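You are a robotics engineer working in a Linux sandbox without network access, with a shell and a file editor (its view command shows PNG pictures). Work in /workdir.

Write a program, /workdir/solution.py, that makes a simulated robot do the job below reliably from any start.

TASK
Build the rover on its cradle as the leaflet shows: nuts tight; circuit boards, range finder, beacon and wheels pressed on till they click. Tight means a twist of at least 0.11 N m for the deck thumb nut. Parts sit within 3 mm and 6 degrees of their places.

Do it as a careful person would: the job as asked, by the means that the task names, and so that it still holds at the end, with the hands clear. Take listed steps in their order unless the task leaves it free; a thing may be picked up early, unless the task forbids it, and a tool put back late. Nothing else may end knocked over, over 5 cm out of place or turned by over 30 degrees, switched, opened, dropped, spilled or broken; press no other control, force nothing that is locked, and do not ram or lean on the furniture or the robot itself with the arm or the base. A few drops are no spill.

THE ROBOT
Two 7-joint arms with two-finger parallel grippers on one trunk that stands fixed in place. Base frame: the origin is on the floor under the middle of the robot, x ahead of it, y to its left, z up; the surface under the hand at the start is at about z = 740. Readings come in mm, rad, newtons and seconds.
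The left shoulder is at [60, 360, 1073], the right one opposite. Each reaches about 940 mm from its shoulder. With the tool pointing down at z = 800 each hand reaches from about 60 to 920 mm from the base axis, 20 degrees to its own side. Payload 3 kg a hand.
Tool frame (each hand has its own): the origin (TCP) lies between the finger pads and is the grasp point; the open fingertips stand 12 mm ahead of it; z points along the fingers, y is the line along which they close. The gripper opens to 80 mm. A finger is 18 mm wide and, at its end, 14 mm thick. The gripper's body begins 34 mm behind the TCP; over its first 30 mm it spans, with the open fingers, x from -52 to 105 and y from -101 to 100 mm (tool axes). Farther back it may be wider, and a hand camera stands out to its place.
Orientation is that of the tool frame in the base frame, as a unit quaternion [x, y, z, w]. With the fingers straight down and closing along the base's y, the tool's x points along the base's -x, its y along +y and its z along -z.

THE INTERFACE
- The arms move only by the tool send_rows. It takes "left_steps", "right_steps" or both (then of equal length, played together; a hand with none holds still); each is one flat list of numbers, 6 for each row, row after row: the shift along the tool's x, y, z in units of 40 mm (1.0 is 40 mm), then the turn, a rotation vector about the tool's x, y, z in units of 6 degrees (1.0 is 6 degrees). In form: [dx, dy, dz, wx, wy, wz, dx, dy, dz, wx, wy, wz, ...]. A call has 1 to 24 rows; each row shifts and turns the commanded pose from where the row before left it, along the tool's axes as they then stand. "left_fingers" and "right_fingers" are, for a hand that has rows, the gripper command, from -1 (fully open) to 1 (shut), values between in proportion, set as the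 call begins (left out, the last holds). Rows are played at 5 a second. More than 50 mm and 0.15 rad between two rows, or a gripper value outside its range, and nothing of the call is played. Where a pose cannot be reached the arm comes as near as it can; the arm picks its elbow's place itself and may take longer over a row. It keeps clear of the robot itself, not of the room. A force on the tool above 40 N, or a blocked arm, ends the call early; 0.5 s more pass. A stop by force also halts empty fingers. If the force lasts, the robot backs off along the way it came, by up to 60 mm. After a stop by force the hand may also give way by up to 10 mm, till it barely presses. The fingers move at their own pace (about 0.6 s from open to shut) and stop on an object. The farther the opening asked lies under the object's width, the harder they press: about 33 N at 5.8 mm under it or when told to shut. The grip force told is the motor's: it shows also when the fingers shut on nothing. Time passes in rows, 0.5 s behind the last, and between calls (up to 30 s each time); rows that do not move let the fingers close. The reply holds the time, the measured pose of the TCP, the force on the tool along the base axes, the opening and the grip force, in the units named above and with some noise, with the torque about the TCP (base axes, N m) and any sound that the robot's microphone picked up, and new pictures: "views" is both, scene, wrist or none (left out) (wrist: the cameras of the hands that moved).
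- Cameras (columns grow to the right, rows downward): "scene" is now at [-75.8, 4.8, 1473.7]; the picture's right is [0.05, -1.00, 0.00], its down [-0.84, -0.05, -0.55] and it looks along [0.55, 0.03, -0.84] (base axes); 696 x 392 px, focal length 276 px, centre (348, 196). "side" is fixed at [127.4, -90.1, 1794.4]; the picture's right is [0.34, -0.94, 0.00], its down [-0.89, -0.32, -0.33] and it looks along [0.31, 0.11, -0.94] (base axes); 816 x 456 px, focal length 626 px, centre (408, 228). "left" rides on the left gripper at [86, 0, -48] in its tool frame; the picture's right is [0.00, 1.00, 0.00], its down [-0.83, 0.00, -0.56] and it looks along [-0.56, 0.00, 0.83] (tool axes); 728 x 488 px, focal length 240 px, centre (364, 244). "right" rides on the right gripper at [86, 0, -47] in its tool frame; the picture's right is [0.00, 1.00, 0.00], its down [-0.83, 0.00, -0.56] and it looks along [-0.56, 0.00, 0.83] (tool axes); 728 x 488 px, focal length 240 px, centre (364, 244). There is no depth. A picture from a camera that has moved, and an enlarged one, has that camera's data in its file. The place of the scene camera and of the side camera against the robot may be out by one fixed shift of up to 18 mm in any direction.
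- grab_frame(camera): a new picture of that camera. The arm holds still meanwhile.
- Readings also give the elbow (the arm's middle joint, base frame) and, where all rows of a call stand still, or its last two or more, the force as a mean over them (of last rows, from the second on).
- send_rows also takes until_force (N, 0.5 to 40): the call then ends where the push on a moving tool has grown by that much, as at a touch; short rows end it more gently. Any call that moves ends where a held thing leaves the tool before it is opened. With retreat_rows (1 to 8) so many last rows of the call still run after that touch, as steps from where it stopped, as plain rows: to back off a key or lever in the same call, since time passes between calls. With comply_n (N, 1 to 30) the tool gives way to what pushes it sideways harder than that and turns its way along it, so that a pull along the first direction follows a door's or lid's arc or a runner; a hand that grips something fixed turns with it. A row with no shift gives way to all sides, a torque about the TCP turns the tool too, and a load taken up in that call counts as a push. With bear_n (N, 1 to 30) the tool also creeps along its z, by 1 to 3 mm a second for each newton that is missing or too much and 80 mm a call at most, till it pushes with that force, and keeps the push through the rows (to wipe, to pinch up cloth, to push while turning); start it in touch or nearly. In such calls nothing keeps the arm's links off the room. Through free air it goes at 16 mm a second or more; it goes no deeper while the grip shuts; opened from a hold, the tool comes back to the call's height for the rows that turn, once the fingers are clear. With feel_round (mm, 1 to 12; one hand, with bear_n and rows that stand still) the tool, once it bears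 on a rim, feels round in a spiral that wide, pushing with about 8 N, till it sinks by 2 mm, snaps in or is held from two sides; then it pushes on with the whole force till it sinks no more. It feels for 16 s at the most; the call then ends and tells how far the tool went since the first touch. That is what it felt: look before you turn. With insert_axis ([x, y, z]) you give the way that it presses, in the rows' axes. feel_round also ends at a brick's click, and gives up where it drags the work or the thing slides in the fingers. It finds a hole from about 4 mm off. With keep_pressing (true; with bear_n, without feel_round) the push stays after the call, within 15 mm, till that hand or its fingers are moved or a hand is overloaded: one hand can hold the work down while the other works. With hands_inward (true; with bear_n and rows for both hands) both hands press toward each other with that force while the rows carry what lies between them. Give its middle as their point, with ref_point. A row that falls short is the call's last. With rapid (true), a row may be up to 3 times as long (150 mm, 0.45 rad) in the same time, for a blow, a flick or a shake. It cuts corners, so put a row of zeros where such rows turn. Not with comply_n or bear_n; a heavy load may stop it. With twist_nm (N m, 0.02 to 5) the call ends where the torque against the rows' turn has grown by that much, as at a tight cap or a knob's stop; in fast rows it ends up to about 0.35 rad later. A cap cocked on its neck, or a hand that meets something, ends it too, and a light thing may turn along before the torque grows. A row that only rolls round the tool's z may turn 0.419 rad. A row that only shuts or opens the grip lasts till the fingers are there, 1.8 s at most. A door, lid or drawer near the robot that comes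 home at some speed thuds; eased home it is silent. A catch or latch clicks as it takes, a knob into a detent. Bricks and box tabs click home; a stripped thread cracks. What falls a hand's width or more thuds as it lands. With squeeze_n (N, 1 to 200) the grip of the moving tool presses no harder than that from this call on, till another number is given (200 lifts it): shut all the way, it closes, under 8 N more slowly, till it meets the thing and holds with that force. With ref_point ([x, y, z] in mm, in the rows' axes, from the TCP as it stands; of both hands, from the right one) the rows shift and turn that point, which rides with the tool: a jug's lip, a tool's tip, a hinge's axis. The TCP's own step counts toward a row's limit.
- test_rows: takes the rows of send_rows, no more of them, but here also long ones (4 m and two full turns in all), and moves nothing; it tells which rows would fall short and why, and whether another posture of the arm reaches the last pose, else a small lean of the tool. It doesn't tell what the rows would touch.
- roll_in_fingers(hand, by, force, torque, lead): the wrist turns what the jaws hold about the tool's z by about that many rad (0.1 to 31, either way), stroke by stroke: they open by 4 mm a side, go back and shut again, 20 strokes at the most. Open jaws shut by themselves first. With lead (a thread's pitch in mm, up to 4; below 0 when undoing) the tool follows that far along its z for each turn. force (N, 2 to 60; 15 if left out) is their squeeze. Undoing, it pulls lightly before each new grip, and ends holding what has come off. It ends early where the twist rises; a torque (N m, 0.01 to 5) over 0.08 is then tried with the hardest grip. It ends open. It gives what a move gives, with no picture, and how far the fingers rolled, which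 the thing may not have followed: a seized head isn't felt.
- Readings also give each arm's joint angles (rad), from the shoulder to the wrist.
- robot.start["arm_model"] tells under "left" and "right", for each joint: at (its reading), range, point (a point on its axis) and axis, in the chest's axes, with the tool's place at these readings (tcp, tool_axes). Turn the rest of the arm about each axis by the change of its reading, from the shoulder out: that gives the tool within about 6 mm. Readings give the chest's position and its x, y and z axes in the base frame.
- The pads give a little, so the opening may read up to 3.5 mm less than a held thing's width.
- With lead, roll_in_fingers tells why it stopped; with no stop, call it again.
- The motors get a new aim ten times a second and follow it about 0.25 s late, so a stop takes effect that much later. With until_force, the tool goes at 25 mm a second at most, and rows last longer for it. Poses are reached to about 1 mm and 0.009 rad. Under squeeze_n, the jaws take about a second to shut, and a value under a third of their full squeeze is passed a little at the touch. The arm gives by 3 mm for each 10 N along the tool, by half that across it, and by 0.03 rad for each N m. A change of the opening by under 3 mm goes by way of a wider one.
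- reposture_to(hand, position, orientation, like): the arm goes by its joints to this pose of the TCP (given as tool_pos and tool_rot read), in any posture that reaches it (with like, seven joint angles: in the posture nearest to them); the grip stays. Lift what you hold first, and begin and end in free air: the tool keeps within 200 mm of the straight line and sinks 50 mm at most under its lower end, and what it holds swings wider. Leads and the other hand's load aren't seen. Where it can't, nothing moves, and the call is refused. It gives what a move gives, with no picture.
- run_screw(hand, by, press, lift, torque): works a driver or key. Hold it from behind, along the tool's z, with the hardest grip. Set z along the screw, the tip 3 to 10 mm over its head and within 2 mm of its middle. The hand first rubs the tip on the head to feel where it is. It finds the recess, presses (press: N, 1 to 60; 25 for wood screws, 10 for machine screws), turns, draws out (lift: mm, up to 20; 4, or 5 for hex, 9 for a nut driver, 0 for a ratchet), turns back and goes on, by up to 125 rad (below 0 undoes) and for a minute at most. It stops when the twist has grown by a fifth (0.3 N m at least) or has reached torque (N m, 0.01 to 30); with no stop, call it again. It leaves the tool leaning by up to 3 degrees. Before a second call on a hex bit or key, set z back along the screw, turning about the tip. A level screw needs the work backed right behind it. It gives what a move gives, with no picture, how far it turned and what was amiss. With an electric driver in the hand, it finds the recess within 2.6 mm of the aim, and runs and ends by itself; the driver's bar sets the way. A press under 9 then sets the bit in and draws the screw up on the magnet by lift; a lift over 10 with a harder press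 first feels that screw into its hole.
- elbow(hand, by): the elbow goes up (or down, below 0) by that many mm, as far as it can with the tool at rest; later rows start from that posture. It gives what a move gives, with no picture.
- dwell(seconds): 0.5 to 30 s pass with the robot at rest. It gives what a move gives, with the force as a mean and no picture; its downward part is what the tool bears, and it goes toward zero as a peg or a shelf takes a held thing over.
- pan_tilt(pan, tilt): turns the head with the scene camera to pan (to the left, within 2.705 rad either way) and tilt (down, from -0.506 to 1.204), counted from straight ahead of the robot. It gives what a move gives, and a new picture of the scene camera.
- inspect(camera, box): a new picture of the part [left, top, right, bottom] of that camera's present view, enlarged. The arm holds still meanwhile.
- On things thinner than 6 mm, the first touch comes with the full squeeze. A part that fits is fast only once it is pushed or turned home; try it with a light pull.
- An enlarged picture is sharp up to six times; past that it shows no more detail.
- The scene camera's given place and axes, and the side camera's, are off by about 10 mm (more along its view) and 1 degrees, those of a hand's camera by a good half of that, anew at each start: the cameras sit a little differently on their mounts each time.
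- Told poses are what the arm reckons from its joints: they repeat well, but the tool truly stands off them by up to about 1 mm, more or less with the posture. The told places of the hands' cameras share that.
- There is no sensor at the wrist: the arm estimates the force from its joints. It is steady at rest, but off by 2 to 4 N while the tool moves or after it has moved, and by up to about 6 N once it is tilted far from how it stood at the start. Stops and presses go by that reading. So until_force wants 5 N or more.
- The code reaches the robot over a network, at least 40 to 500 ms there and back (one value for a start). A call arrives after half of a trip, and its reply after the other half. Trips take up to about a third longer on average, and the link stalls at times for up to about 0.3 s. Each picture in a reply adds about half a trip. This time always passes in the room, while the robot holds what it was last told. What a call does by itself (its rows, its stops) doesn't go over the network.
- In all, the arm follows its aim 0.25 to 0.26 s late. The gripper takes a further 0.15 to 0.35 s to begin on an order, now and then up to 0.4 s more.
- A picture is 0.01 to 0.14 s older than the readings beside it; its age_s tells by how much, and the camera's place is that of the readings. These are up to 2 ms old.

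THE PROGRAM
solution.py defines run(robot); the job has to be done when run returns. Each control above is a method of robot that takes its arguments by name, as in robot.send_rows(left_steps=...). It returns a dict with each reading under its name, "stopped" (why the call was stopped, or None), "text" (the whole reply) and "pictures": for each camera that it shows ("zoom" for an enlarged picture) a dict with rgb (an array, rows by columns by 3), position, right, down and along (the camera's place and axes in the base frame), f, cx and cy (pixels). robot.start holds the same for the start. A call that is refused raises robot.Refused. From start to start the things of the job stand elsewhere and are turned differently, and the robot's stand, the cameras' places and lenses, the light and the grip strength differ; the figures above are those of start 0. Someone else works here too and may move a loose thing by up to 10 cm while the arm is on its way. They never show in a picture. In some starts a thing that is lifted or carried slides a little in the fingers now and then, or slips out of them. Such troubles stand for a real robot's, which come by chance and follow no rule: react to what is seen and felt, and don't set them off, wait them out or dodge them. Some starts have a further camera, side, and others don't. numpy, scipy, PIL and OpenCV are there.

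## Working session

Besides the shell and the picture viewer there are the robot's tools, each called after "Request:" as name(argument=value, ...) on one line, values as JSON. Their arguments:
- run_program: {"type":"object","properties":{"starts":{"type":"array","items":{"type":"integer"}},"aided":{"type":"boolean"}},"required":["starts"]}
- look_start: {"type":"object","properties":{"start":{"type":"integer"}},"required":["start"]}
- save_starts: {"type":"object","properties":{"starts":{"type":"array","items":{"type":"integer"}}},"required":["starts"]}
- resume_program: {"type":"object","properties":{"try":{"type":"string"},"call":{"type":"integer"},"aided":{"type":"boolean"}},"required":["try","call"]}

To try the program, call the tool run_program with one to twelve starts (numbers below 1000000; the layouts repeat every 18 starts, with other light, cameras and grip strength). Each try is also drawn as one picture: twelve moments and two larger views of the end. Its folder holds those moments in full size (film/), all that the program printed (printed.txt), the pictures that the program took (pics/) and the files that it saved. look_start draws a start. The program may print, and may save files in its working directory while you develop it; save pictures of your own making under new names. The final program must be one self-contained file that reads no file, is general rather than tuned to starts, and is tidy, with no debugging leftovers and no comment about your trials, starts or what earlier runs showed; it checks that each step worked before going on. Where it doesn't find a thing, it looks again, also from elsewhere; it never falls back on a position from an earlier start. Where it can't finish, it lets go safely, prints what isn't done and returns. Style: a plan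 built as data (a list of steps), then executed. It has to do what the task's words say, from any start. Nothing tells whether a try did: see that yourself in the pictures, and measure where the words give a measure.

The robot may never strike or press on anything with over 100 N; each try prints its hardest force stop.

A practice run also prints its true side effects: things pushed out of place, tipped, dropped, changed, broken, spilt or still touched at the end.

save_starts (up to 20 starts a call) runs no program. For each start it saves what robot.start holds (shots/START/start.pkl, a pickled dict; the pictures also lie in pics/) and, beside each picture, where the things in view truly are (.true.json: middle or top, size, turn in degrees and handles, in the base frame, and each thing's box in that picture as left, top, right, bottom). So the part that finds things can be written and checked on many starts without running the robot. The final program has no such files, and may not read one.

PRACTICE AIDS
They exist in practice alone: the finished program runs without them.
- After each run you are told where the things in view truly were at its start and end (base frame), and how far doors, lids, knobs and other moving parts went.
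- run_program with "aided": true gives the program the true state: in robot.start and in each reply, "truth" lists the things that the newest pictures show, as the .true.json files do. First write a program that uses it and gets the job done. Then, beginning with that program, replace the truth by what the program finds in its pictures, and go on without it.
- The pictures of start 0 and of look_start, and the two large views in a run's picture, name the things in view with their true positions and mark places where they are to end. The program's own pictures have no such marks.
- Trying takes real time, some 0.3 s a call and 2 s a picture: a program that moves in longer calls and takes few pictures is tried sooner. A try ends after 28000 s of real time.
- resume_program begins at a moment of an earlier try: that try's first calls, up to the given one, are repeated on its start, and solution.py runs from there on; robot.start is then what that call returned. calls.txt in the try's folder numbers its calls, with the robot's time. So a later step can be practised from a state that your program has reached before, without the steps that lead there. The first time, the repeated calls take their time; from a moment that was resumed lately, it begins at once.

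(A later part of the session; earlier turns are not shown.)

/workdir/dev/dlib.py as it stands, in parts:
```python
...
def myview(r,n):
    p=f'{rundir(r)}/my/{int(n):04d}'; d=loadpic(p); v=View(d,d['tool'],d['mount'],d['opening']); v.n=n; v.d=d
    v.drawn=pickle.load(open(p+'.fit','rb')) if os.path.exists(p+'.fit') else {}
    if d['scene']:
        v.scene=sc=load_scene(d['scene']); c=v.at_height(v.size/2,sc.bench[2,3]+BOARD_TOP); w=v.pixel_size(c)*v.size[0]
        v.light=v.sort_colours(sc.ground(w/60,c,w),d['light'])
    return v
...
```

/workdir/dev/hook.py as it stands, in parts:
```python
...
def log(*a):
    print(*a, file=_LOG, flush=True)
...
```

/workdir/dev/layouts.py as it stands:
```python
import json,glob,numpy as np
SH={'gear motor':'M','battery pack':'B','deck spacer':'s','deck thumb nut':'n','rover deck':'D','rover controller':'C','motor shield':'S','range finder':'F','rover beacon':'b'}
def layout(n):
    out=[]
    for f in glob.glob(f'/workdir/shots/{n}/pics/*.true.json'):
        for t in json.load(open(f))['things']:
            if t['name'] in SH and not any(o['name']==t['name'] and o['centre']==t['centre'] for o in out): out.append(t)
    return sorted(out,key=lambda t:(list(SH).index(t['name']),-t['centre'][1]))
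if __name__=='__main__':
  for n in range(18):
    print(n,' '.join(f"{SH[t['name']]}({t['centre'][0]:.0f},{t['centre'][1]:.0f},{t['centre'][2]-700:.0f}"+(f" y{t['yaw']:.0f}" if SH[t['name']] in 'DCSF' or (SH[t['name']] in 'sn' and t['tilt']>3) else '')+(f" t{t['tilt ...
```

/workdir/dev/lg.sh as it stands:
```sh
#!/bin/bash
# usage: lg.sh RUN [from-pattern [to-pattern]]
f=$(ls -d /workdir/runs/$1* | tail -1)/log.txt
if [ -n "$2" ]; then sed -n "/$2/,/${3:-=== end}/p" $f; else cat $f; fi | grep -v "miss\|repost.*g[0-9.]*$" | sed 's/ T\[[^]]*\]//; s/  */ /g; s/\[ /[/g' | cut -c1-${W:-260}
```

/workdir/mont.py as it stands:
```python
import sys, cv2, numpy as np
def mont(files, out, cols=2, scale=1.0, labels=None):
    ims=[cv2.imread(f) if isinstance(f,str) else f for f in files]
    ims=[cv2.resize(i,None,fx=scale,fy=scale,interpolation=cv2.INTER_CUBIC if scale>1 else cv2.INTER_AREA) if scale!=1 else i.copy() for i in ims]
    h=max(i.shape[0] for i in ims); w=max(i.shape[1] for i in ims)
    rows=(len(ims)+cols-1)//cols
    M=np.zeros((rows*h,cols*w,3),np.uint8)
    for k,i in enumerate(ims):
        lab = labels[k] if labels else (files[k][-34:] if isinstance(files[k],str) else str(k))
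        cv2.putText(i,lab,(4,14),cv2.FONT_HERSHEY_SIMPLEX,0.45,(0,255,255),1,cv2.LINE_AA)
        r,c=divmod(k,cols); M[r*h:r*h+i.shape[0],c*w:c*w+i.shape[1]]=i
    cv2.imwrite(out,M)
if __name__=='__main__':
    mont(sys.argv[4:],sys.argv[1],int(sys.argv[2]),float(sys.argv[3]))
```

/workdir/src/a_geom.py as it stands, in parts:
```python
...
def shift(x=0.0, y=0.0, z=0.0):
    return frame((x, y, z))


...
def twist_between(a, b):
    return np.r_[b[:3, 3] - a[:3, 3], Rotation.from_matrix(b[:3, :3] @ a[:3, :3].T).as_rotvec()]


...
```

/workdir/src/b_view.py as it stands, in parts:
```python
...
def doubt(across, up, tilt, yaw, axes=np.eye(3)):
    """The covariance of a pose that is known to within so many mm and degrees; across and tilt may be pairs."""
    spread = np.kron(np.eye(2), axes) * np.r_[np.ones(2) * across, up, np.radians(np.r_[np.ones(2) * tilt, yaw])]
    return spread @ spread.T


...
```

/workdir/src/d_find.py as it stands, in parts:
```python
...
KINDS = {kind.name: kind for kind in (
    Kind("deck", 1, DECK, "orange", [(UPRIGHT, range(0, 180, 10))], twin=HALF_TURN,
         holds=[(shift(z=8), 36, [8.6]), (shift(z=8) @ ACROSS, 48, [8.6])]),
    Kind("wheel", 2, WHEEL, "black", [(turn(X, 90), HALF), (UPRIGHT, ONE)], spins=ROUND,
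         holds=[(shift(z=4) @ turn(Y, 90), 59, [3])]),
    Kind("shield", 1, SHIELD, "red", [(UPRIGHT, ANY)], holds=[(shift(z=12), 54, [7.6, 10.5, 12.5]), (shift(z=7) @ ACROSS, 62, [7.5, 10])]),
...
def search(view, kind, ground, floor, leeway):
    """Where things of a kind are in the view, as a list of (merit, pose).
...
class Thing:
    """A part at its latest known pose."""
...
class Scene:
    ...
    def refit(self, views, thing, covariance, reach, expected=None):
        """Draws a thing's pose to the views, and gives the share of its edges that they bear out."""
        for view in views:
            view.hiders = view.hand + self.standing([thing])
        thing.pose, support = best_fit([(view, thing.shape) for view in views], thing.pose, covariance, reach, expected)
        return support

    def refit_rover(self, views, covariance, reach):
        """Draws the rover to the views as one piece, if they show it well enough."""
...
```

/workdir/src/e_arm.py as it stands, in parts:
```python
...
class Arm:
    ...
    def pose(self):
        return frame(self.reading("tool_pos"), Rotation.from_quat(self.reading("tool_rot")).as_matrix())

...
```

```bash
cd /workdir; W=210 dev/lg.sh 015_start105 '=== front left nut' 'TROUBLE' | cut -c1-230; W=210 dev/lg.sh 015_start100 '=== front right nut' | grep -v "^#" | head -24
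```

```text
=== front left nut after call 238 real 1635s cpu 55s
 plan right nut direct=True w=19 take [442.44 -100.77 762.2 ] [-180. 0. -106.9] leave [505.35 40.24 815.17] [-179.9 -0.1 -105.8] q=[0.73 0.54 -0. 2.03 -0. 0.57 -0.56] 0.2s
#240 728s send_r r 8 {'right_fingers': 0.35} -> [442.7, -100.9, 872.6] F[0.0, -0.5, -0.6] w25.9 g0.2
 spot nut v[241] | 0.48 [442.65 -100.46 747.47] [0. -0.1 -5.6]
 plan right nut direct=True w=19 take [442.66 -100.46 762.2 ] [-180. 0. -95.4] leave [505.35 40.24 815.17] [-179.9 -0.1 -90.8] q=[0.73 0.54 -0. 2.03 -0. 0.57 -0.82] 0.2s
#242 730s send_r r 3 -> [441.8, -100.3, 802.3] F[0.0, -0.2, 1.1] w25.9 g0.0
 refit nut v[241, 243] s=0.56 d=[-0.17 -0.57 1.5 ] [-0.6 -0.2 -1.2]
#244 732s send_r r 1 -> [442.9, -101.1, 785.5] F[0.1, -1.1, 0.0] w25.9 g0.1
#245 734s send_r r 1 {'until_force': 8} -> [442.3, -101.1, 763.5] F[0.1, -0.3, -0.8] w25.9 g0.0
#246 735s send_r r 1 {'right_fingers': 1.0} -> [442.5, -101.0, 763.4] F[-0.5, 0.0, -0.8] w18.8 g26.6
#247 737s send_r r 3 -> [442.8, -101.3, 823.3] F[-0.1, -0.6, -0.7] w18.8 g26.3
#250 741s send_r r 1 -> [504.9, 40.4, 861.6] F[0.2, -0.9, 0.7] w18.8 g26.4
 refit nut v[251] s=0.59 d=[0.05 0.24 -0.39] [-0.6 -0.1 -0. ]
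 rover v[251] s=0.69 d=[-0.22 -0.01 0.15] [0.3 0. -0.1] at [580.19 -0.82 775.38] [0.1 -0. -0.7]
 refit deck v[251] s=0.71 d=[-0.01 -0.01 0.01] [0. -0. 0.]
#252 743s send_r r 2 -> [505.2, 39.4, 828.1] F[-1.1, -0.1, -0.8] w18.8 g25.9
 refit nut v[253] s=0.57 d=[0.02 -0.08 0.03] [-0.1 -0.2 0.1]
 rover v[251, 253] s=0.68 d=[0.1 0.1 -0.07] [0. -0. -0.] at [580.29 -0.71 775.32] [0.1 -0. -0.7]
 refit deck v[251, 253] s=0.68 d=[0. 0.01 0.02] [-0. 0. 0.]
#254 745s send_r r 1 -> [505.3, 40.1, 825.9] F[-0.3, -0.1, 0.8] w18.8 g25.9
#255 747s send_r r 7 {'until_force': 8} -> [505.3, 39.9, 820.8] F[0.4, -0.5, 0.0] w18.8 g26.0 STOP<row 6 (right hand): the force on the tool changed by as much as was asked>
#256 753s send_r r 5 {'bear_n': 8, 'insert_axis': [0.02, -0.0, 1.0], 'feel_round': 3} -> [504.2, 38.7, 820.3] F[-1.3, 1.3, -0.1] w18.8 g25.6 the right tool went since the first touch: [-0.9, -1.4, -0.4] STOP<ro
#257 816s roll_i r {'by': 31, 'force': 20, 'torque': 0.17, 'lead': 0.8} -> [504.2, 39.0, 818.4] F[-1.2, 0.1, -0.2] w30.0 g0.0 fingers rolled: 18.85 strokes: 7 KEY fingers rolled KEY strokes
#258 877s roll_i r {'by': 31, 'force': 20, 'torque': 0.17, 'lead': 0.8} -> [504.0, 38.7, 816.0] F[-1.0, -0.7, -0.5] w31.0 g0.1 fingers rolled: 15.708 strokes: 6 KEY fingers rolled KEY strokes
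#259 922s roll_i r {'by': 31, 'force': 20, 'torque': 0.17, 'lead': 0.8} -> [504.6, 39.4, 814.1] F[-0.9, -1.8, -1.3] w31.0 g0.1 fingers rolled: 5.393 strokes: 6 STOP<the twist at the wrist rose to the torque ask
#260 957s roll_i r {'by': 31, 'force': 20, 'torque': 0.17, 'lead': 0.8} -> [505.1, 39.5, 824.4] F[-0.2, -0.9, 1.0] w79.5 g0.0 fingers rolled: 2.793 strokes: 2 STOP<the force on the tool changed by as much as wa
#261 962s roll_i r {'by': 31, 'force': 20, 'torque': 0.17, 'lead': 0.8} -> [503.6, 39.4, 824.1] F[-0.7, -0.1, -0.1] w0.0 g20.5 fingers rolled: 0.0 strokes: 0 STOP<the jaws are shut, and hold nothing> KEY finger
#262 964s roll_i r {'by': 31, 'force': 20, 'torque': 0.17, 'lead': 0.8} -> [503.6, 39.4, 824.1] F[-1.2, -0.4, -0.6] w0.0 g20.8 fingers rolled: 0.0 strokes: 0 STOP<the jaws are shut, and hold nothing> KEY finger
 short 8.54 off [-1.66 -0.5 -0.01] [0.7 -1.3 2.2]
#263 965s send_r r 1 -> [503.9, 39.5, 827.0] F[-0.7, -1.4, -0.2] w0.0 g20.1
#264 966s send_r r 2 -> [505.7, 39.5, 862.2] F[-0.4, -0.9, -0.9] w0.0 g20.6
 refit nut v[265] s=0.14 d=[-0.12 0.35 1.52] [4. -0.2 0.1]
 refit nut v[265] s=0.49 d=[-2.37 9.79 -4.73] [12.3 13.8 3.6]
 rover v[265] s=0.10 d=[0. 0. 0.] [0. 0. 0.] at [580.29 -0.71 775.32] [0.1 -0. -0.7]
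#266 969s send_r r 4 -> [503.1, 35.1, 834.3] F[0.1, -0.9, -0.8] w0.0 g20.3
 refit nut v[267] s=0.13 d=[0.5 -8.49 7.14] [-15. -13.7 -2.8]
 refit nut v[267] s=0.64 d=[8.53 30.47 -35.12] [1.5 6.3 10.2]
 rover v[265, 267] s=0.07 d=[0. 0. 0.] [0. 0. 0.] at [580.29 -0.71 775.32] [0.1 -0. -0.7]
#268 971s send_r r 3 -> [496.1, 5.5, 853.3] F[-0.4, -0.7, -0.6] w0.0 g20.1
#269 974s send_r r 7 {'until_force': 8} -> [495.6, 5.5, 840.7] F[-0.3, -1.6, 0.0] w0.0 g20.7
#270 995s send_r r 5 {'bear_n': 8, 'insert_axis': [-0.08, 0.07, 0.99], 'feel_round': 3} -> [494.6, 8.3, 770.5] F[-2.8, -5.3, 8.5] w0.0 g20.4 the right tool went since the first touch: [-2.1, 1.3, -0.7]
#271 997s roll_i r {'by': 31, 'force': 20, 'torque': 0.17, 'lead': 0.8} -> [493.4, 7.5, 770.5] F[-0.5, -1.9, -0.5] w0.0 g20.4 fingers rolled: 0.0 strokes: 0 STOP<the jaws are shut, and hold nothing> KEY fingers
#272 1000s roll_i r {'by': 31, 'force': 20, 'torque': 0.17, 'lead': 0.8} -> [493.4, 7.5, 770.6] F[-0.6, -2.3, -0.3] w0.0 g20.6 fingers rolled: 0.0 strokes: 0 STOP<the jaws are shut, and hold nothing> KEY finger
#273 1002s roll_i r {'by': 31, 'force': 20, 'torque': 0.17, 'lead': 0.8} -> [493.4, 7.5, 770.6] F[-0.9, -2.4, -0.1] w0.0 g20.8 fingers rolled: 0.0 strokes: 0 STOP<the jaws are shut, and hold nothing> KEY finger
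#274 1004s roll_i r {'by': 31, 'force': 20, 'torque': 0.17, 'lead': 0.8} -> [493.4, 7.5, 770.6] F[-0.9, -2.4, -0.3] w0.0 g20.8 fingers rolled: 0.0 strokes: 0 STOP<the jaws are shut, and hold nothing> KEY finger
#275 1007s roll_i r {'by': 31, 'force': 20, 'torque': 0.17, 'lead': 0.8} -> [493.4, 7.5, 770.6] F[-0.7, -2.3, -0.2] w0.0 g20.6 fingers rolled: 0.0 strokes: 0 STOP<the jaws are shut, and hold nothing> KEY finger
#276 1009s roll_i r {'by': 31, 'force': 20, 'torque': 0.17, 'lead': 0.8} -> [493.4, 7.5, 770.6] F[-0.7, -2.1, -0.3] w0.0 g20.1 fingers rolled: 0.0 strokes: 0 STOP<the jaws are shut, and hold nothing> KEY finger
 short -72.90 off [-3.06 2.22 -0.38] [0.3 -1. -1. ]
#277 1014s send_r r 22 -> [492.4, 7.7, 854.4] F[-0.5, -1.3, -0.7] w0.0 g20.8
#278 1016s send_r r 2 -> [493.6, 5.3, 890.0] F[-0.1, -0.1, -1.5] w0.0 g20.9
 refit nut v[279] s=0.10 d=[-8.06 -36.19 29.32] [-2.9 -4. -10.9]
 refit nut v[279] s=0.57 d=[8.06 1.3 0.67] [-2.9 -20.6 12. ]
 rover v[279] s=0.04 d=[0. 0. 0.] [0. 0. 0.] at [580.29 -0.71 775.32] [0.1 -0. -0.7]
#280 1018s send_r r 5 -> [503.4, 39.1, 830.2] F[0.6, -1.4, -0.3] w0.0 g20.3
 refit nut v[281] s=0.12 d=[-7.5 -1.2 2.75] [-1.8 21.2 -10.9]
 refit nut v[281] s=0.40 d=[1.02 19.28 -14.51] [5.5 -14.1 -1.5]
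 rover v[279, 281] s=0.03 d=[0. 0. 0.] [0. 0. 0.] at [580.29 -0.71 775.32] [0.1 -0. -0.7]
#282 1020s send_r r 3 -> [509.3, 24.2, 839.0] F[-0.1, -0.9, -1.4] w0.0 g20.7
#283 1022s send_r r 6 {'until_force': 8} -> [508.7, 24.4, 826.6] F[-0.9, -1.6, -0.2] w0.0 g20.2
#284 1029s send_r r 5 {'bear_n': 8, 'insert_axis': [-0.18, -0.22, 0.96], 'feel_round': 3} -> [511.8, 25.9, 783.7] F[-0.9, -0.8, 0.5] w0.0 g20.4 the right tool went since the first touch: [2.3, 0.0, -13.6] STOP<
#285 1031s roll_i r {'by': 31, 'force': 20, 'torque': 0.17, 'lead': 0.8} -> [511.9, 25.9, 783.8] F[-0.8, -1.3, 0.3] w0.0 g20.6 fingers rolled: 0.0 strokes: 0 STOP<the jaws are shut, and hold nothing> KEY finger
#286 1034s roll_i r {'by': 31, 'force': 20, 'torque': 0.17, 'lead': 0.8} -> [511.9, 25.9, 783.8] F[-0.9, -0.9, 0.1] w0.0 g20.4 fingers rolled: 0.0 strokes: 0 STOP<the jaws are shut, and hold nothing> KEY finger
#287 1036s roll_i r {'by': 31, 'force': 20, 'torque': 0.17, 'lead': 0.8} -> [511.9, 25.9, 783.8] F[-0.9, -0.9, 0.1] w0.0 g20.6 fingers rolled: 0.0 strokes: 0 STOP<the jaws are shut, and hold nothing> KEY finger
#288 1038s roll_i r {'by': 31, 'force': 20, 'torque': 0.17, 'lead': 0.8} -> [511.9, 25.9, 783.8] F[-0.8, -1.1, 0.3] w0.0 g20.1 fingers rolled: 0.0 strokes: 0 STOP<the jaws are shut, and hold nothing> KEY finger
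#289 1040s roll_i r {'by': 31, 'force': 20, 'torque': 0.17, 'lead': 0.8} -> [511.9, 25.9, 783.8] F[-0.8, -1.4, 0.5] w0.0 g20.3 fingers rolled: 0.0 strokes: 0 STOP<the jaws are shut, and hold nothing> KEY finger
#290 1043s roll_i r {'by': 31, 'force': 20, 'torque': 0.17, 'lead': 0.8} -> [511.9, 25.9, 783.8] F[-0.7, -1.4, 0.5] w0.0 g20.4 fingers rolled: 0.0 strokes: 0 STOP<the jaws are shut, and hold nothing> KEY finger
 short -46.54 off [2.67 1.33 0.14] [0.4 -9. -0.5]
#291 1047s send_r r 15 -> [512.3, 25.9, 841.2] F[0.2, -1.3, -0.4] w0.0 g21.3
 !! TROUBLE the part does not go in
=== front right nut after call 294 real 2223s cpu 62s
 plan NONE nut [640.68 -273.36 759.18] [180. 0. 1.1]
 plan right controller direct=False w=56 take [638.87 -380.07 758.1 ] [179.6 7. -56.3] leave [544.66 -257.74 761.38] [180. 0. -45.] q=[0.21 0.49 -0. 2.37 -0. 0.28 -2.15] 0.2s
 spot controller v[298] | 0.44 [638.42 -382.25 743.27] [-0.3 6.9 -55.6]
 plan right controller direct=False w=56 take [637.88 -381.27 757.87] [179.9 6.8 -55.7] leave [544.66 -257.74 761.38] [180. 0. -45.] q=[0.21 0.49 -0. 2.37 -0. 0.28 -2.15] 0.2s
 refit controller v[298, 300] s=0.55 d=[0.25 -0.14 0.71] [-0. -0.2 -0.2]
 refit controller v[307] s=0.51 d=[0.18 -0.19 0.1 ] [0.1 -0.3 -0. ]
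 plan NONE nut [640.68 -273.36 759.18] [180. 0. 1.1]
 plan right controller direct=False w=56 take [545. -258.24 761.38] [180. 0. -44.6] leave [544.66 -257.74 761.38] [180. 0. -45.] q=[0.21 0.49 -0. 2.37 -0. 0.28 -2.15] 0.3s
 spot controller v[313] | 0.44 [546.86 -260.22 747.02] [-0.1 -0.4 -44.6]
 plan right controller direct=False w=56 take [544.72 -258.12 761.38] [180. 0. -44.6] leave [544.66 -257.74 761.38] [180. 0. -45.] q=[0.21 0.49 -0. 2.37 -0. 0.28 -2.15] 0.2s
 refit controller v[313, 315] s=0.50 d=[0.28 0. 0.29] [-0.2 -0.3 -0. ]
 refit controller v[322] s=0.51 d=[0.05 -0.08 0.4 ] [-0.1 -0.1 0.2]
 plan NONE nut [640.68 -273.36 759.18] [180. 0. 1.1]
 plan right controller direct=False w=56 take [543.8 -257.54 766.36] [180. 0. -44.8] leave [544.66 -257.74 761.38] [180. 0. -45.] q=[0.21 0.49 -0. 2.37 -0. 0.28 -2.15] 0.2s
 spot controller v[328] | 0.43 [545.35 -259. 747.08] [-0.3 -0.1 -44.8]
 plan right controller direct=False w=56 take [543.22 -256.88 761.38] [180. 0. -44.8] leave [544.66 -257.74 761.38] [180. 0. -45.] q=[0.21 0.49 -0. 2.37 -0. 0.28 -2.15] 0.2s
 refit controller v[328, 330] s=0.44 d=[-0.03 -0.73 1.07] [-0.4 -0.2 -0. ]
 refit controller v[337] s=0.52 d=[0.06 -0.13 -0.39] [-0.2 0.1 0. ]
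 plan NONE nut [640.68 -273.36 759.18] [180. 0. 1.1]
 plan right controller direct=False w=56 take [545.56 -257.45 761.38] [180. 0. -44.9] leave [544.66 -257.74 761.38] [180. 0. -45.] q=[0.21 0.49 -0. 2.37 -0. 0.28 -2.15] 0.3s
 spot controller v[343] | 0.43 [547.07 -259.24 747.16] [-0.1 -0.6 -44.8]
 plan right controller direct=False w=56 take [544.95 -257.14 761.38] [180. 0. -44.9] leave [544.66 -257.74 761.38] [180. 0. -45.] q=[0.21 0.49 -0. 2.37 -0. 0.28 -2.15] 0.2s
 refit controller v[343, 345] s=0.48 d=[-0.03 -0.25 0.4 ] [-0.5 -0.2 0.1]
```

```bash
cd /workdir; grep -h -o "heard: [a-z ,]*" runs/015*/log.txt | sort | uniq -c; for r in runs/015*; do echo -n "$(grep -m1 -o 'fingers.: 1.0.*' $r/log.txt | grep -o 'g[0-9.]*$') "; done; echo; W=200 dev/lg.sh 015_start110 '=== rear right nut' 'TROUBLE' | cut -c1-330 | sed -n '5,34p'
```

```text
     30 heard: snap 
g21.0 g38.2 g20.8 g44.2 g23.5 g26.0 g30.3 g41.5 g25.7 g42.1 g34.1 g24.6 
 spot nut v[215] | 0.53 [534.35 -398.18 747.85] [-0. 0.3 -5. ]
 plan right nut direct=True w=19 take [534.35 -398.17 762.66] [180. 0. 144.1] leave [705.82 -191.04 815.94] [-180. -0. 164.1] q=[0.26 0.7 -0. 1.73 -0. 0.71 0.53] 0.2s
#216 498s send_r r 3 -> [535.0, -398.9, 802.9] F[0.9, 0.8, 0.2] w25.6 g0.0
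 refit nut v[215, 217] s=0.63 d=[-0.3 0.18 0.78] [0.1 0.6 0.3]
#218 500s send_r r 1 -> [533.6, -397.2, 785.0] F[2.0, 0.0, -1.9] w25.6 g0.0
#219 502s send_r r 1 {'until_force': 8} -> [535.0, -397.9, 763.7] F[0.7, 1.5, -1.2] w25.6 g0.1
#220 503s send_r r 1 {'right_fingers': 1.0} -> [535.0, -397.9, 763.7] F[1.1, 1.4, -0.8] w18.8 g33.3
#221 504s send_r r 3 -> [534.1, -398.6, 823.0] F[0.8, 2.1, -2.9] w18.8 g33.7
#223 508s send_r r 1 -> [705.8, -191.7, 862.2] F[1.4, 1.5, -2.3] w18.8 g33.5
 refit nut v[224] s=0.69 d=[0.23 -0.11 0.43] [0.1 0.4 0.1]
 rover v[224] s=0.58 d=[0.52 -0.4 -0.75] [-0. -0.2 -0. ] at [630.34 -149.79 774.87] [-0.2 -0.2 -0.8]
 refit deck v[224] s=0.68 d=[0.06 -0.14 -0.09] [-0. -0.1 0.2]
#225 509s send_r r 2 -> [706.8, -191.2, 828.9] F[-0.1, 3.4, -0.9] w18.8 g34.0
 refit nut v[226] s=0.59 d=[0.03 -0. 0.02] [0. -0. -0.1]
 rover v[224, 226] s=0.57 d=[-0.13 0.18 0.27] [0. 0.1 -0.1] at [630.22 -149.61 775.14] [-0.1 -0.1 -1. ]
 refit deck v[224, 226] s=0.67 d=[0.08 -0.03 -0.02] [-0. 0. 0.]
#227 511s send_r r 1 -> [706.5, -191.4, 824.9] F[0.8, 2.1, 0.8] w18.8 g34.1
#228 513s send_r r 7 {'until_force': 8} -> [706.4, -191.7, 820.7] F[1.9, 0.9, 1.5] w18.8 g34.0 STOP<row 6 (right hand): the force on the tool changed by as much as was asked>
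#229 518s send_r r 5 {'bear_n': 8, 'insert_axis': [0.01, 0.0, 1.0], 'feel_round': 3} -> [706.7, -191.5, 820.6] F[0.7, 1.4, 0.6] w18.8 g34.0 the right tool went since the first touch: [0.3, 0.2, 0.0] S
#230 579s roll_i r {'by': 31, 'force': 20, 'torque': 0.17, 'lead': 0.8} -> [706.1, -192.0, 821.9] F[0.7, 1.7, -1.1] w29.8 g0.1 fingers rolled: 17.279 strokes: 7 KEY fingers rolled KEY strokes
#231 640s roll_i r {'by': 31, 'force': 20, 'torque': 0.17, 'lead': 0.8} -> [706.6, -191.4, 823.6] F[3.1, 0.7, -1.2] w30.8 g0.0 fingers rolled: 15.708 strokes: 6 KEY fingers rolled KEY strokes
#232 700s roll_i r {'by': 31, 'force': 20, 'torque': 0.17, 'lead': 0.8} -> [706.1, -192.4, 824.0] F[0.1, 0.6, -0.8] w29.7 g0.1 fingers rolled: 15.708 strokes: 6 KEY fingers rolled KEY strokes
#233 760s roll_i r {'by': 31, 'force': 20, 'torque': 0.17, 'lead': 0.8} -> [708.6, -193.5, 824.0] F[2.9, 2.1, -2.6] w29.7 g0.0 fingers rolled: 15.708 strokes: 6 KEY fingers rolled KEY strokes
#234 821s roll_i r {'by': 31, 'force': 20, 'torque': 0.17, 'lead': 0.8} -> [705.5, -191.7, 824.0] F[2.6, 1.9, -2.3] w29.7 g0.0 fingers rolled: 15.708 strokes: 6 KEY fingers rolled KEY strokes
#235 883s roll_i r {'by': 31, 'force': 20, 'torque': 0.17, 'lead': 0.8} -> [706.5, -191.5, 823.6] F[2.3, 0.0, -3.1] w29.7 g0.1 fingers rolled: 15.708 strokes: 6 KEY fingers rolled KEY strokes
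 short 8.20 off [-0.08 -0.08 -0.01] [0.9 0.6 -92.3]
#236 884s send_r r 1 -> [706.7, -191.6, 828.0] F[2.3, 1.1, -4.3] w29.7 g0.0
#237 888s send_r r 17 -> [706.6, -191.6, 861.9] F[2.5, 0.4, -3.0] w29.7 g0.1
 refit nut v[238] s=0.09 d=[-0.29 -0.3 0.01] [1.4 1.2 -0.2]
 refit nut v[238] s=0.12 d=[-1.26 3.42 -1.7 ] [4.1 20.7 -0.5]
```

```bash
cd /workdir; W=200 dev/lg.sh 015_start110 '=== rear right nut' | cut -c1-250 | sed -n '35,50p'; python3 dev/ov.py 015_start110 217 226 238 240 -r -s 0.8
```

```text
 !! TROUBLE the part does not sit right in the fingers
#239 890s send_r r 1 -> [706.3, -191.8, 874.7] F[1.0, 0.3, -2.1] w29.7 g0.0
 spot nut v[240]
 spot nut v[241]
 !! TROUBLE the part is not where it was
#244 900s send_r l 1 {'left_fingers': -1.0} -> [603.9, 140.1, 1071.6] F[1.4, -2.6, -1.5] w80.0 g0.1
#252 911s send_r r 1 {'right_fingers': -1.0} -> [596.7, -438.5, 1071.4] F[0.9, 0.4, -2.2] w80.0 g0.0
 spot deck v[246, 247]
 spot wheel v[246, 247] | 0.46 [692.85 -1.21 778.99] [90. -0.1 0.1] | 0.45 [691.45 -299.88 777.96] [89.7 2.2 -0. ]
 spot shield v[246, 247] | 0.47 [649.15 -504.16 740.42] [-8.8 0.4 168.4]
 spot battery v[246, 247]
 spot controller v[246, 247] | 0.44 [485.82 -561.29 737.66] [-1. 0.9 -49.3]
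 spot motor v[246, 247]
 spot beacon v[246, 247] | 0.41 [431.04 -242.13 746.59] [0.6 1.5 -3.4]
 spot finder v[246, 247] | 0.41 [494.88 102.54 755.18] [29.8 89.5 -25.8]
 spot nut v[246, 247] | 0.47 [589.22 -400.67 747.48] [-0.9 -0.8 -1.8] | 0.46 [432.46 -424.95 748.01] [0.7 -3.4 6.4]
```

View /workdir/v/ov.png

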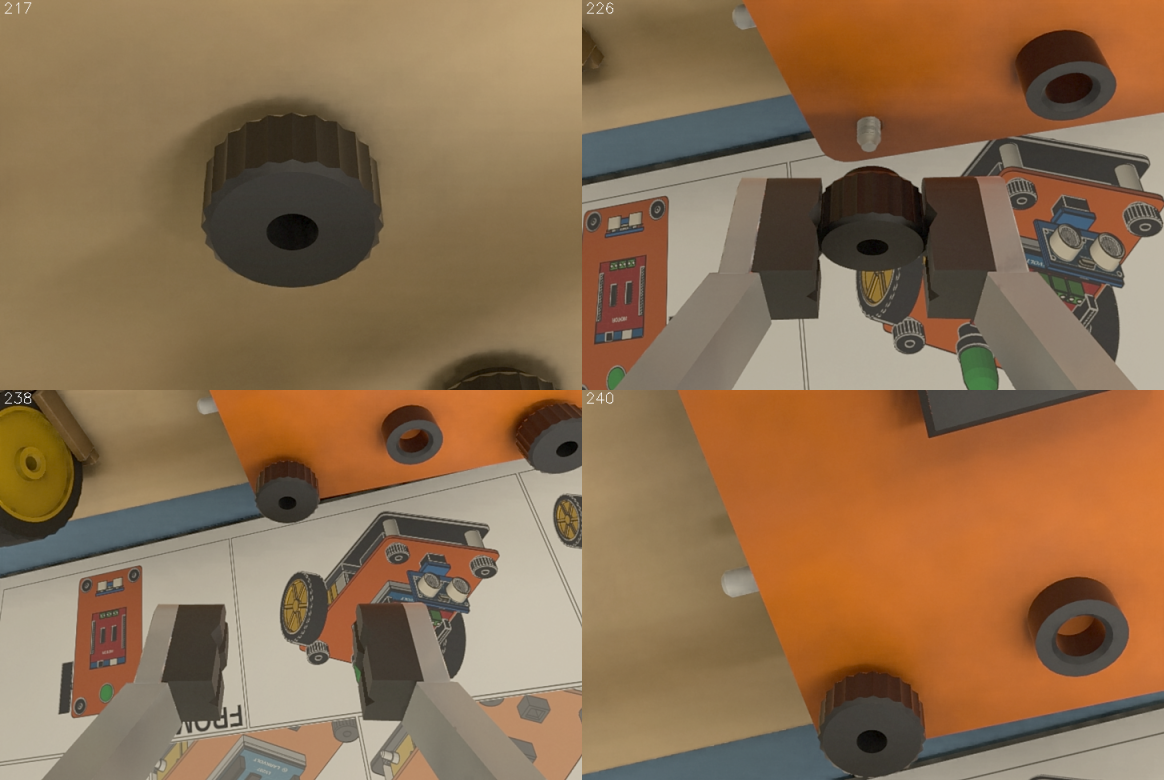

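```bash
cd /workdir; cat > dev/nutz.py <<'E'
import sys,re,glob
num=lambda s:[float(x) for x in re.findall(r'-?\d+\.?\d*',s)]
for r in sorted(glob.glob(f'/workdir/runs/{sys.argv[1]}*')):
    cur=None
    for l in open(r+'/log.txt'):
        if l.startswith('===') or 'TROUBLE' in l:
            if cur and len(cur)>2: print(r[-3:],' '.join(cur[:8]))
            cur=[] if 'nut' in l else None
        elif cur is not None:
            if 'plan ' in l and 'leave' in l: z0=num(l.split('leave')[1])[2]; cur=[l.split()[1][0]+f'{z0:.0f}']
            elif 'roll_i' in l or 'feel_round' in l:
                p=num(l.split('->')[1]); cur.append(f'{p[2]-z0:+.1f}(F{p[5]:.0f})'+(re.search(r'rolled: ([-\d.]+)',l).group(1)[:4] if 'roll_i' in l else '')+('!' if 'twist' in l else ''))
E
python3 dev/nutz.py 015; cat > dev/t.py <<'E'
exec(open('/workdir/dev/dlib.py').read())
vs=[myview('015_start110',n) for n in (238,240)]; sc=vs[0].scene
print(sc.refit_rover(vs,doubt(2,1.5,.3,.6),4))
seat=sc.rover['deck'].pose@shift(76,-40,3); t=Thing(KINDS['nut'],seat@shift(z=2)); print(sc.refit(vs,t,doubt(.6,3,2,2),4),twist_between(seat,t.pose)[:3])
E
python3 dev/t.py
```

```text
100 l821 +5.0(F0) +2.2(F0)17.9 +1.0(F1)18.8 +1.0(F0)1.11! +1.1(F-0)0.03!
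100 l819 +3.4(F2) +0.4(F-1)18.5 -2.1(F2)18.8 -2.6(F0)0.83! -2.7(F0)0.03!
100 l816 +6.5(F1) +5.0(F-0)18.3 +3.7(F1)18.8 +3.5(F-1)0.83! +3.6(F0)0.03!
101 l820 +4.5(F-2) +2.8(F-1)18.8 +0.2(F-1)15.7 -0.3(F-1)3.64! -0.1(F0)0.38!
101 l815 +4.0(F5) +0.8(F-1)17.8 -0.6(F0)15.7 -0.6(F0)4.25! -0.6(F0)0.01!
102 l820 +4.9(F-1) +3.6(F-1)17.9 +3.5(F-0)18.8 +3.3(F-0)3.89! +3.3(F-2)0.03!
102 r814 +4.5(F-1) +2.9(F1)19.1 +0.2(F-0)18.8 +0.3(F1)0.22! +0.3(F1)0.03!
102 r816 +5.4(F-0) +2.9(F-1)18.1 +0.9(F-1)18.8 +1.2(F-0)1.11! +1.2(F-2)0.01!
102 r815 +5.6(F0) +3.1(F-1)18.1 +1.9(F-1)18.8 +2.1(F-1)2.98! +2.1(F-2)0.01!
103 l821 +3.4(F0) +2.6(F0)18.5 +1.9(F2)15.7 +2.1(F0)3.64! +2.4(F-1)4.57!
103 l815 +5.3(F0) +3.4(F2)19.5 +1.9(F2)15.7 +1.9(F-2)3.21! +2.1(F-1)0.87!
103 l815 +5.3(F0) +1.9(F-1)19.8 +1.0(F0)15.7 +1.0(F0)2.35! +1.6(F-1)1.41!
103 l816 +4.3(F-1) +1.5(F-2)19.7 -0.3(F1)15.7 -0.6(F1)2.35! -0.4(F3)1.06!
104 r816 +3.4(F2) +0.8(F-0)19.0 -0.8(F1)15.5 -1.5(F1)3.91! -1.4(F2)0.03!
104 r815 +4.7(F0) +3.0(F1)18.3 +1.7(F1)15.7 +1.2(F1)4.10! +1.2(F1)0.03!
104 r815 +4.3(F-0) +2.7(F1)20.2 +2.2(F-1)15.7 +2.0(F2)1.95! +1.9(F1)0.03!
104 r815 +3.5(F0) +1.6(F0)20.0 +1.4(F1)15.7 +1.5(F1)2.35! +1.6(F0)0.03!
105 r818 +3.7(F2) +2.0(F0)19.0 -0.4(F0)15.7 -0.6(F0)3.64! -0.7(F-1)0.52!
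105 r820 +3.7(F-1) +2.1(F-0)19.0 +0.9(F0)15.7 +0.8(F-0)3.96! +0.8(F-0)0.38!
105 r815 +5.1(F-0) +3.2(F-0)18.8 +0.8(F-0)15.7 -1.1(F-1)5.39! +9.2(F1)2.79 +8.9(F-0)0.0 +8.9(F-1)0.0
107 r815 +4.1(F0) +1.4(F0)19.3 -0.2(F-1)15.5 -0.7(F-0)3.21! -0.7(F-0)0.03!
107 r820 +4.2(F-0) +3.3(F-0)19.1 +1.5(F1)15.7 +1.1(F-1)3.21! +1.0(F-0)0.03!
107 r816 +4.0(F-1) +1.7(F0)18.3 -1.2(F0)15.7 -1.5(F-0)4.10! -1.8(F0)1.58!
107 r815 +6.0(F1) +4.5(F1)17.1 +3.1(F-0)15.5 +2.7(F-2)5.44! +2.7(F-1)0.03!
108 r815 +3.7(F2) +0.8(F-1)19.1 -1.4(F0)15.7 -1.8(F1)3.03! -1.7(F1)0.03!
108 r815 +4.0(F1) +4.6(F1)17.8 +3.5(F1)15.5 +3.3(F3)4.55! +3.4(F1)0.03!
108 l816 +4.0(F-3) +2.0(F0)18.1 +0.1(F0)15.7 -0.2(F-3)4.10! -0.2(F-1)0.03!
108 r815 +4.5(F2) +3.0(F2)19.5 +1.4(F1)15.7 +0.8(F-0)2.37! +0.7(F1)0.03!
109 r819 +3.3(F0) +1.9(F-0)16.2 +0.2(F-0)15.7 -0.6(F-0)6.35! -0.4(F0)0.03!
109 r815 +5.1(F2) +3.4(F-0)20.2 +1.4(F-2)15.7 +1.2(F-1)1.86! +1.1(F-1)0.03!
109 r816 +4.3(F-0) +2.4(F0)16.9 +0.6(F-0)15.7 +1.1(F-0)5.27! +1.3(F0)0.03!
109 r816 +3.4(F0) +3.0(F0)18.1 +2.0(F0)15.7 +1.2(F-0)3.92! +1.3(F-1)0.01!
110 r816 +4.5(F-1) +6.0(F-1)19.8 +7.6(F-2)15.7 +7.4(F-1)2.25! +7.4(F-3)0.03!
110 r816 +4.7(F1) +6.0(F-1)17.2 +7.7(F-1)15.7 +8.1(F-1)15.7 +8.1(F-3)15.7 +8.1(F-2)15.7 +7.7(F-3)15.7
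0.5355240177831163
0.5009286492480577 [-0.68 -0.06  0.1 ]
```

```bash
cd /workdir; for r in 100 102 108; do echo "--- $r"; grep -v miss runs/015_start$r/log.txt | grep -B3 -A7 "TROUBLE.*commanded" | sed 's/ T\[[^]]*\]//; s/  */ /g; s/\[ /[/g' | cut -c1-210; done
```

```text
--- 100
#124 191s send_r l 1 {'left_fingers': 1.0} -> [682.5, 108.7, 769.8] F[0.9, -0.8, -0.9] w11.2 g20.7
#125 192s send_r l 3 -> [682.9, 109.1, 829.3] F[1.2, -0.6, 0.3] w0.0 g16.8
#126 193s repost l -> [683.2, 109.2, 830.1] F[0.6, -0.8, 1.3] w0.0 g16.7 STOP<stopped (left hand): the held thing left the tool>
 !! TROUBLE stopped (left hand): the held thing left the tool; the commanded pose is now the measured one
#127 194s send_r l 2 -> [683.6, 108.9, 875.4] F[1.1, -1.9, 0.5] w0.0 g16.5
 spot spacer v[128] | 0.43 [683.54 109. 759.14] [0.5 -0.4 2.5]
 plan left spacer direct=True w=11 take [683.52 109. 769.92] [180. 0. 79.6] leave [705.61 -40.72 797.63] [-179.9 0.5 -0.4] q=[0.56 1.04 0. 1.16 0. 0.95 -2.6 ] 0.6s
#129 196s repost l -> [683.5, 109.3, 879.9] F[0.2, -1.9, 0.9] w0.0 g16.9
#130 198s send_r l 1 {'left_fingers': 0.55} -> [683.5, 109.3, 879.8] F[0.2, -2.0, 0.9] w17.8 g0.2
 spot spacer v[131] | 0.45 [683.37 109.22 759.11] [0.3 -0.1 0.6]
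 plan left spacer direct=True w=11 take [683.37 109.22 769.92] [180. 0. 75.6] leave [705.61 -40.72 797.63] [-179.9 0.5 -0.4] q=[0.56 1.04 0. 1.16 0. 0.95 -2.6 ] 0.6s
--- 102
#172 255s send_r l 1 {'until_force': 8} -> [539.6, 212.3, 772.3] F[-1.1, 0.3, -0.6] w54.8 g0.2
#173 257s send_r l 1 {'left_fingers': 1.0} -> [539.6, 212.3, 772.2] F[-1.2, 0.3, -0.7] w47.6 g20.8
#174 259s send_r l 3 -> [539.6, 212.5, 832.3] F[-0.8, -0.3, -0.8] w0.0 g16.6 STOP<row 3 (left hand): the held thing left the tool>
 !! TROUBLE stopped in row 3 (left hand): the held thing left the tool; the commanded pose is now the measured one
#175 260s send_r l 2 -> [539.3, 212.6, 874.5] F[0.0, 0.2, -1.1] w0.0 g16.2
 spot deck v[176] | 0.57 [539.05 212.26 755.34] [0.3 0.1 0. ]
 plan left deck direct=True w=48 take [539.06 212.28 772. ] [180. 0. 90.] leave [530.55 -48.83 813.42] [179.8 -0. 89.8] q=[0.72 0.6 -0. 1.93 -0. 0.61 -0.85] 0.1s
#177 262s repost l -> [539.6, 212.6, 882.0] F[-0.5, -0.3, -0.4] w0.0 g17.0
#178 264s send_r l 1 {'left_fingers': -0.38} -> [539.6, 212.6, 881.9] F[-0.6, -0.3, -0.2] w54.8 g0.2
 spot deck v[179] | 0.57 [539.18 212.35 755.5 ] [0.2 0.1 -0. ]
 plan left deck direct=True w=48 take [539.19 212.38 772.17] [180. 0. 90.] leave [530.55 -48.83 813.42] [179.8 -0. 89.8] q=[0.72 0.6 -0. 1.93 -0. 0.61 -0.85] 0.1s
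--- 108
#32 51s send_r r 1 {'until_force': 8} -> [476.9, -233.5, 767.9] F[0.7, -1.4, 0.9] w79.4 g0.0
#33 53s send_r r 1 {'right_fingers': 1.0} -> [476.9, -233.5, 767.9] F[-1.4, -1.5, 1.2] w69.5 g25.7
#34 55s send_r r 3 -> [476.4, -233.4, 828.0] F[-0.1, -1.5, 0.6] w0.0 g20.6 STOP<row 3 (right hand): the held thing left the tool>
 !! TROUBLE stopped in row 3 (right hand): the held thing left the tool; the commanded pose is now the measured one
#35 56s send_r r 2 -> [475.9, -233.3, 876.1] F[-0.9, -0.2, -1.4] w0.0 g20.5
 spot battery v[36] | 0.65 [476.99 -232.73 747. ] [-0.2 0. -99.4]
 plan right battery direct=True w=70 take [476.99 -232.7 768.62] [-180. 0. -99.3] leave [442.63 1.42 796.63] [-180. 0. 0.1] q=[0.76 0.44 0. 2.29 0. 0.41 -2.39] 0.1s
#37 58s repost r -> [477.1, -232.5, 878.4] F[-0.6, -2.0, -0.3] w0.0 g20.3
#38 59s send_r r 1 {'right_fingers': -0.92} -> [477.1, -232.5, 878.4] F[-0.9, -1.8, 0.5] w77.0 g0.1
 spot battery v[39] | 0.65 [476.72 -232.91 747.27] [-0.1 0.1 -99.4]
 plan right battery direct=True w=70 take [476.71 -232.91 768.62] [-180. 0. -99.4] leave [442.63 1.42 796.63] [-180. 0. 0.1] q=[0.76 0.44 0. 2.29 0. 0.41 -2.39] 0.1s
--
#353 1151s send_r r 1 {'until_force': 8} -> [434.8, -437.7, 754.2] F[0.6, -1.8, 1.5] w62.9 g0.1
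#354 1153s send_r r 1 {'right_fingers': 1.0} -> [434.8, -437.7, 754.2] F[-0.3, -1.1, 0.7] w55.4 g26.1
#355 1155s send_r r 3 -> [435.1, -437.6, 814.2] F[-0.9, -1.4, 1.7] w0.0 g20.1 STOP<row 3 (right hand): the held thing left the tool>
 !! TROUBLE stopped in row 3 (right hand): the held thing left the tool; the commanded pose is now the measured one
#356 1156s send_r r 3 -> [433.9, -437.8, 875.6] F[-0.2, -0.7, 0.2] w0.0 g20.4
 spot controller v[357] | 0.49 [432.34 -434.97 739.49] [-0.3 -0.4 145.6]
 plan right controller direct=True w=56 take [434.85 -436.7 753.47] [180. 0. 145.6] leave [476.38 -1.91 821.07] [-179.9 -0.2 0.2] q=[0.71 0.43 -0. 2.22 -0. 0.49 -2.43] 0.1s
#358 1158s repost r -> [435.2, -436.6, 863.7] F[-1.5, 0.5, 2.7] w0.0 g20.3
#359 1159s send_r r 1 {'right_fingers': -0.57} -> [435.1, -436.6, 863.5] F[-1.2, -0.4, 1.0] w63.1 g0.1
 spot controller v[360] | 0.49 [432.35 -434.77 739.56] [-0.5 -0.4 145.7]
 plan right controller direct=True w=56 take [434.83 -436.46 753.47] [180. 0. 145.7] leave [476.38 -1.91 821.07] [-179.9 -0.2 0.2] q=[0.71 0.43 -0. 2.22 -0. 0.49 -2.43] 0.1s
```

```bash
cd /workdir; for r in 101 108; do echo "--- $r"; grep -v miss runs/015_start$r/log.txt | grep -m1 -B7 -A2 "REFUSED" | sed 's/ T\[[^]]*\]//; s/  */ /g; s/\[ /[/g' | cut -c1-230; done; echo; W=220 dev/lg.sh 015_start111 '=== front right spacer' | head -14
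```

```text
--- 101
 rover v[238] s=0.62 d=[-3.55 0.76 -0.16] [0.1 -0. -0.3] at [476.4 1.01 775.37] [0.2 -0. -0.7]
 refit deck v[238] s=0.66 d=[-0.03 0.02 0.01] [0.1 -0. -0. ]
 refit nut v[238] s=0.53 d=[-0.06 0.26 0.5 ] [-0.1 0.8 1.7]
 SEATED [-0.06 0.26 0.5 ] [-0.1 0.8 0. ]
=== front left nut after call 238 real 1786s cpu 52s
 plan left nut direct=True w=19 take [252.42 -268.12 754.4 ] [180. 0. -178.8] leave [400.78 41.93 815.73] [179.8 -0.2 149. ] q=[0.75 0.28 -0. 2.5 -0.01 0.36 0.21] 0.1s
 !! TROUBLE reposture_to was refused: it found no way there; nothing moved
#239 reposture_to REFUSED reposture_to was refused: it found no way there; nothing moved
#240 718s send_r l 1 -> [552.4, -39.4, 875.8] F[-0.5, -1.5, 0.6] w31.1 g0.0
 plan left nut direct=True w=19 take [252.42 -268.12 754.4 ] [-180. 0. -178.8] leave [400.78 41.93 815.73] [179.8 -0.2 149. ] q=[0.75 0.28 -0. 2.5 -0.01 0.36 0.21] 0.2s
--- 108
 refit deck v[416] s=0.67 d=[0.08 -0.09 0.02] [0.1 0.1 0.1]
 refit beacon v[416] s=0.47 d=[0.24 -0.19 0.82] [-1.1 -1.4 -0.9]
 SEATED [0.24 -0.19 0.82] [-1.1 -1.4 -0. ]
=== range finder after call 416 real 3168s cpu 79s
 plan right finder direct=True w=48 take [276.08 362.2 768.14] [180. 0. -44.2] leave [419.16 -1.22 830.1 ] [-179.9 -0.1 -0.1] q=[0.78 0.32 -0. 2.37 -0. 0.45 -2.35] 0.6s
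#417 1237s repost l -> [400.2, 400.3, 1180.1] F[2.1, -2.3, -2.2] w27.3 g0.0
 !! TROUBLE reposture_to was refused: it found no way there; nothing moved
#418 reposture_to REFUSED reposture_to was refused: it found no way there; nothing moved
 plan right finder direct=True w=48 take [276.08 362.2 768.14] [180. 0. -44.2] leave [419.16 -1.22 830.1 ] [-179.9 -0.1 -0.1] q=[0.78 0.32 -0. 2.37 -0. 0.45 -2.35] 0.8s
 !! TROUBLE reposture_to was refused: it found no way there; nothing moved

=== front right spacer after call 154 real 481s cpu 37s
 plan left spacer direct=True w=11 take [601.68 357.74 756.92] [180. 31.3 92.4] leave [601.49 -51.05 793.66] [-179.3 -55.1 74.8] q=[0.86 1.22 -0. 0.94 -0.74 1.65 -0.77] 0.4s
#156 241s send_r l 8 {'left_fingers': 0.55} -> [602.0, 357.7, 866.7] F[-0.2, -1.7, 1.8] w18.2 g0.1
 spot spacer v[157] | 0.60 [602.28 352.67 746.09] [112.7 87.4 -155.7]
 plan left spacer direct=False w=11 take [601.9 365.94 756.21] [-180. -51. -88.4] leave [501.19 236.72 771.37] [180. 40. 135.] q=[0.25 0.41 0. 2.46 2.34 0.48 -2.83] 0.9s
 spot spacer v[159] | 0.68 [602.06 350.77 749.47] [-86.6 86.5 4.9]
 plan left spacer direct=True w=11 take [601.94 360.48 763.32] [180. 34.9 91.5] leave [600.68 -54.23 795.95] [-179.3 -55.1 74.8] q=[0.87 1.22 -0. 0.92 -0.74 1.66 -0.77] 0.5s
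 spot spacer v[161] | 0.61 [602.05 352.39 746.03] [-119.8 87.7 -28.3]
 plan left spacer direct=False w=11 take [601.7 365.62 756.21] [-180. -51.1 -88.5] leave [501.19 236.72 771.37] [180. 40. 135.] q=[0.25 0.41 0. 2.46 2.34 0.48 -2.83] 0.9s
 spot spacer v[163] | 0.68 [602.28 350.91 748.83] [84.4 88.8 175.9]
 plan left spacer direct=True w=11 take [602.09 360.55 763.68] [180. 34.7 91.5] leave [600.68 -54.23 795.95] [-179.3 -55.1 74.8] q=[0.87 1.22 -0. 0.92 -0.74 1.66 -0.77] 0.6s
 !! TROUBLE the part does not stay put
 plan left spacer direct=True w=11 take [602.09 360.55 763.68] [180. 34.7 91.5] leave [600.68 -54.23 795.95] [-179.3 -55.1 74.8] q=[0.87 1.22 -0. 0.92 -0.74 1.66 -0.77] 0.5s
 spot spacer v[165] | 0.60 [601.78 352.72 746. ] [97.4 82.4 -171.1]
```

```bash
cd /workdir; W=220 dev/lg.sh 015_start106 '=== rear left spacer' | head -24; python3 dev/ov.py 015_start106 90 92 98 99 -s 0.8
```

```text
=== rear left spacer after call 87 real 247s cpu 29s
 plan right spacer direct=False w=11 take [711.22 31.44 758.98] [180. 9.1 177.8] leave [578.84 -339.39 766.33] [180. 5. 135.] q=[0.02 0.51 -0. 2.32 -0.25 0.26 1.05] 0.7s
#89 128s send_r r 1 {'right_fingers': 0.55} -> [711.7, 31.5, 869.3] F[-1.4, -0.6, 1.2] w18.3 g0.1
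 spot spacer v[90] | 0.46 [712.76 32.49 746.45] [-94.7 77.1 81.9]
 plan right spacer direct=False w=11 take [711.06 32.6 758.44] [180. 5.7 176.5] leave [578.51 -340.19 766.33] [180. 5. 180.] q=[0.04 0.5 -0. 2.35 -0.02 0.2 0.05] 0.6s
#91 130s send_r r 3 -> [711.2, 32.6, 799.0] F[1.5, 0.6, 0.3] w18.3 g0.0
 refit spacer v[90, 92] s=0.58 d=[-0.12 -0.01 1.67] [0.6 0.1 -0. ]
#93 131s send_r r 1 -> [710.4, 32.1, 781.4] F[-0.8, -0.3, 2.5] w18.3 g0.1
#94 133s send_r r 1 {'until_force': 8} -> [710.6, 32.9, 759.2] F[1.2, -1.8, 1.7] w18.3 g0.1
#95 134s send_r r 1 {'right_fingers': 1.0} -> [711.0, 32.6, 764.0] F[1.2, -2.0, 1.7] w0.0 g21.0 STOP<row 1 (right hand): the held thing left the tool>
#96 135s send_r r 1 {'right_fingers': 0.55} -> [711.1, 32.6, 764.1] F[2.4, -1.3, 4.0] w18.0 g0.0
#97 137s send_r r 5 -> [711.0, 32.8, 874.5] F[0.3, 0.6, -1.1] w18.0 g0.1
 plan right spacer direct=False w=11 take [710.99 32.59 758.41] [180. 5.5 176.5] leave [578.51 -340.19 766.33] [180. 5. 180.] q=[0.04 0.5 -0. 2.35 -0.02 0.2 0.05] 0.5s
 spot spacer v[99] | 0.54 [715.62 50.59 745.59] [-175.7 89.1 -12.9]
 plan NONE spacer [715.62 50.59 745.54] [180. 89.1 -17.2]
 !! TROUBLE no grip is within reach
 plan NONE spacer [715.62 50.59 745.54] [180. 89.1 -17.2]
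 plan right spacer direct=True w=11 take [550.44 65.06 769.41] [180. 0. 176.] leave [656.27 -10.23 796.81] [-179.8 0.1 179.9] q=[0.53 0.8 -0. 1.6 -0.01 0.74 0.54] 0.4s
 spot spacer v[101] | 0.54 [550.27 66.31 758.67] [-0.2 0.6 -2.6]
 plan right spacer direct=True w=11 take [550.26 66.31 769.41] [180. 0. 175.6] leave [656.27 -10.23 796.81] [-179.8 0.1 179.9] q=[0.53 0.8 -0. 1.6 -0.01 0.74 0.54] 0.4s
#102 143s send_r r 3 -> [551.2, 66.1, 809.6] F[-1.0, -0.7, 0.0] w18.0 g0.1
 refit spacer v[101, 103] s=0.63 d=[0.06 0.03 0.09] [-0.1 0.3 -0.8]
#104 144s send_r r 1 -> [550.0, 66.2, 791.0] F[0.7, -1.0, 0.1] w18.0 g0.1
#105 145s send_r r 1 {'until_force': 8} -> [550.2, 66.2, 768.7] F[0.2, -0.9, 1.1] w18.0 g0.1Traceback (most recent call last):
  File "/workdir/dev/ov.py", line 11, in <module>
    p=f'{rundir(r)}/my/{int(n):04d}'; d=loadpic(p); v=View(d,d['tool'],d['mount'],d['opening'])
                                        ~~~~~~~^^^
  File "<string>", line 10, in loadpic
FileNotFoundError: [Errno 2] No such file or directory: '/workdir/runs/015_start106/my/0098.pkl'
```

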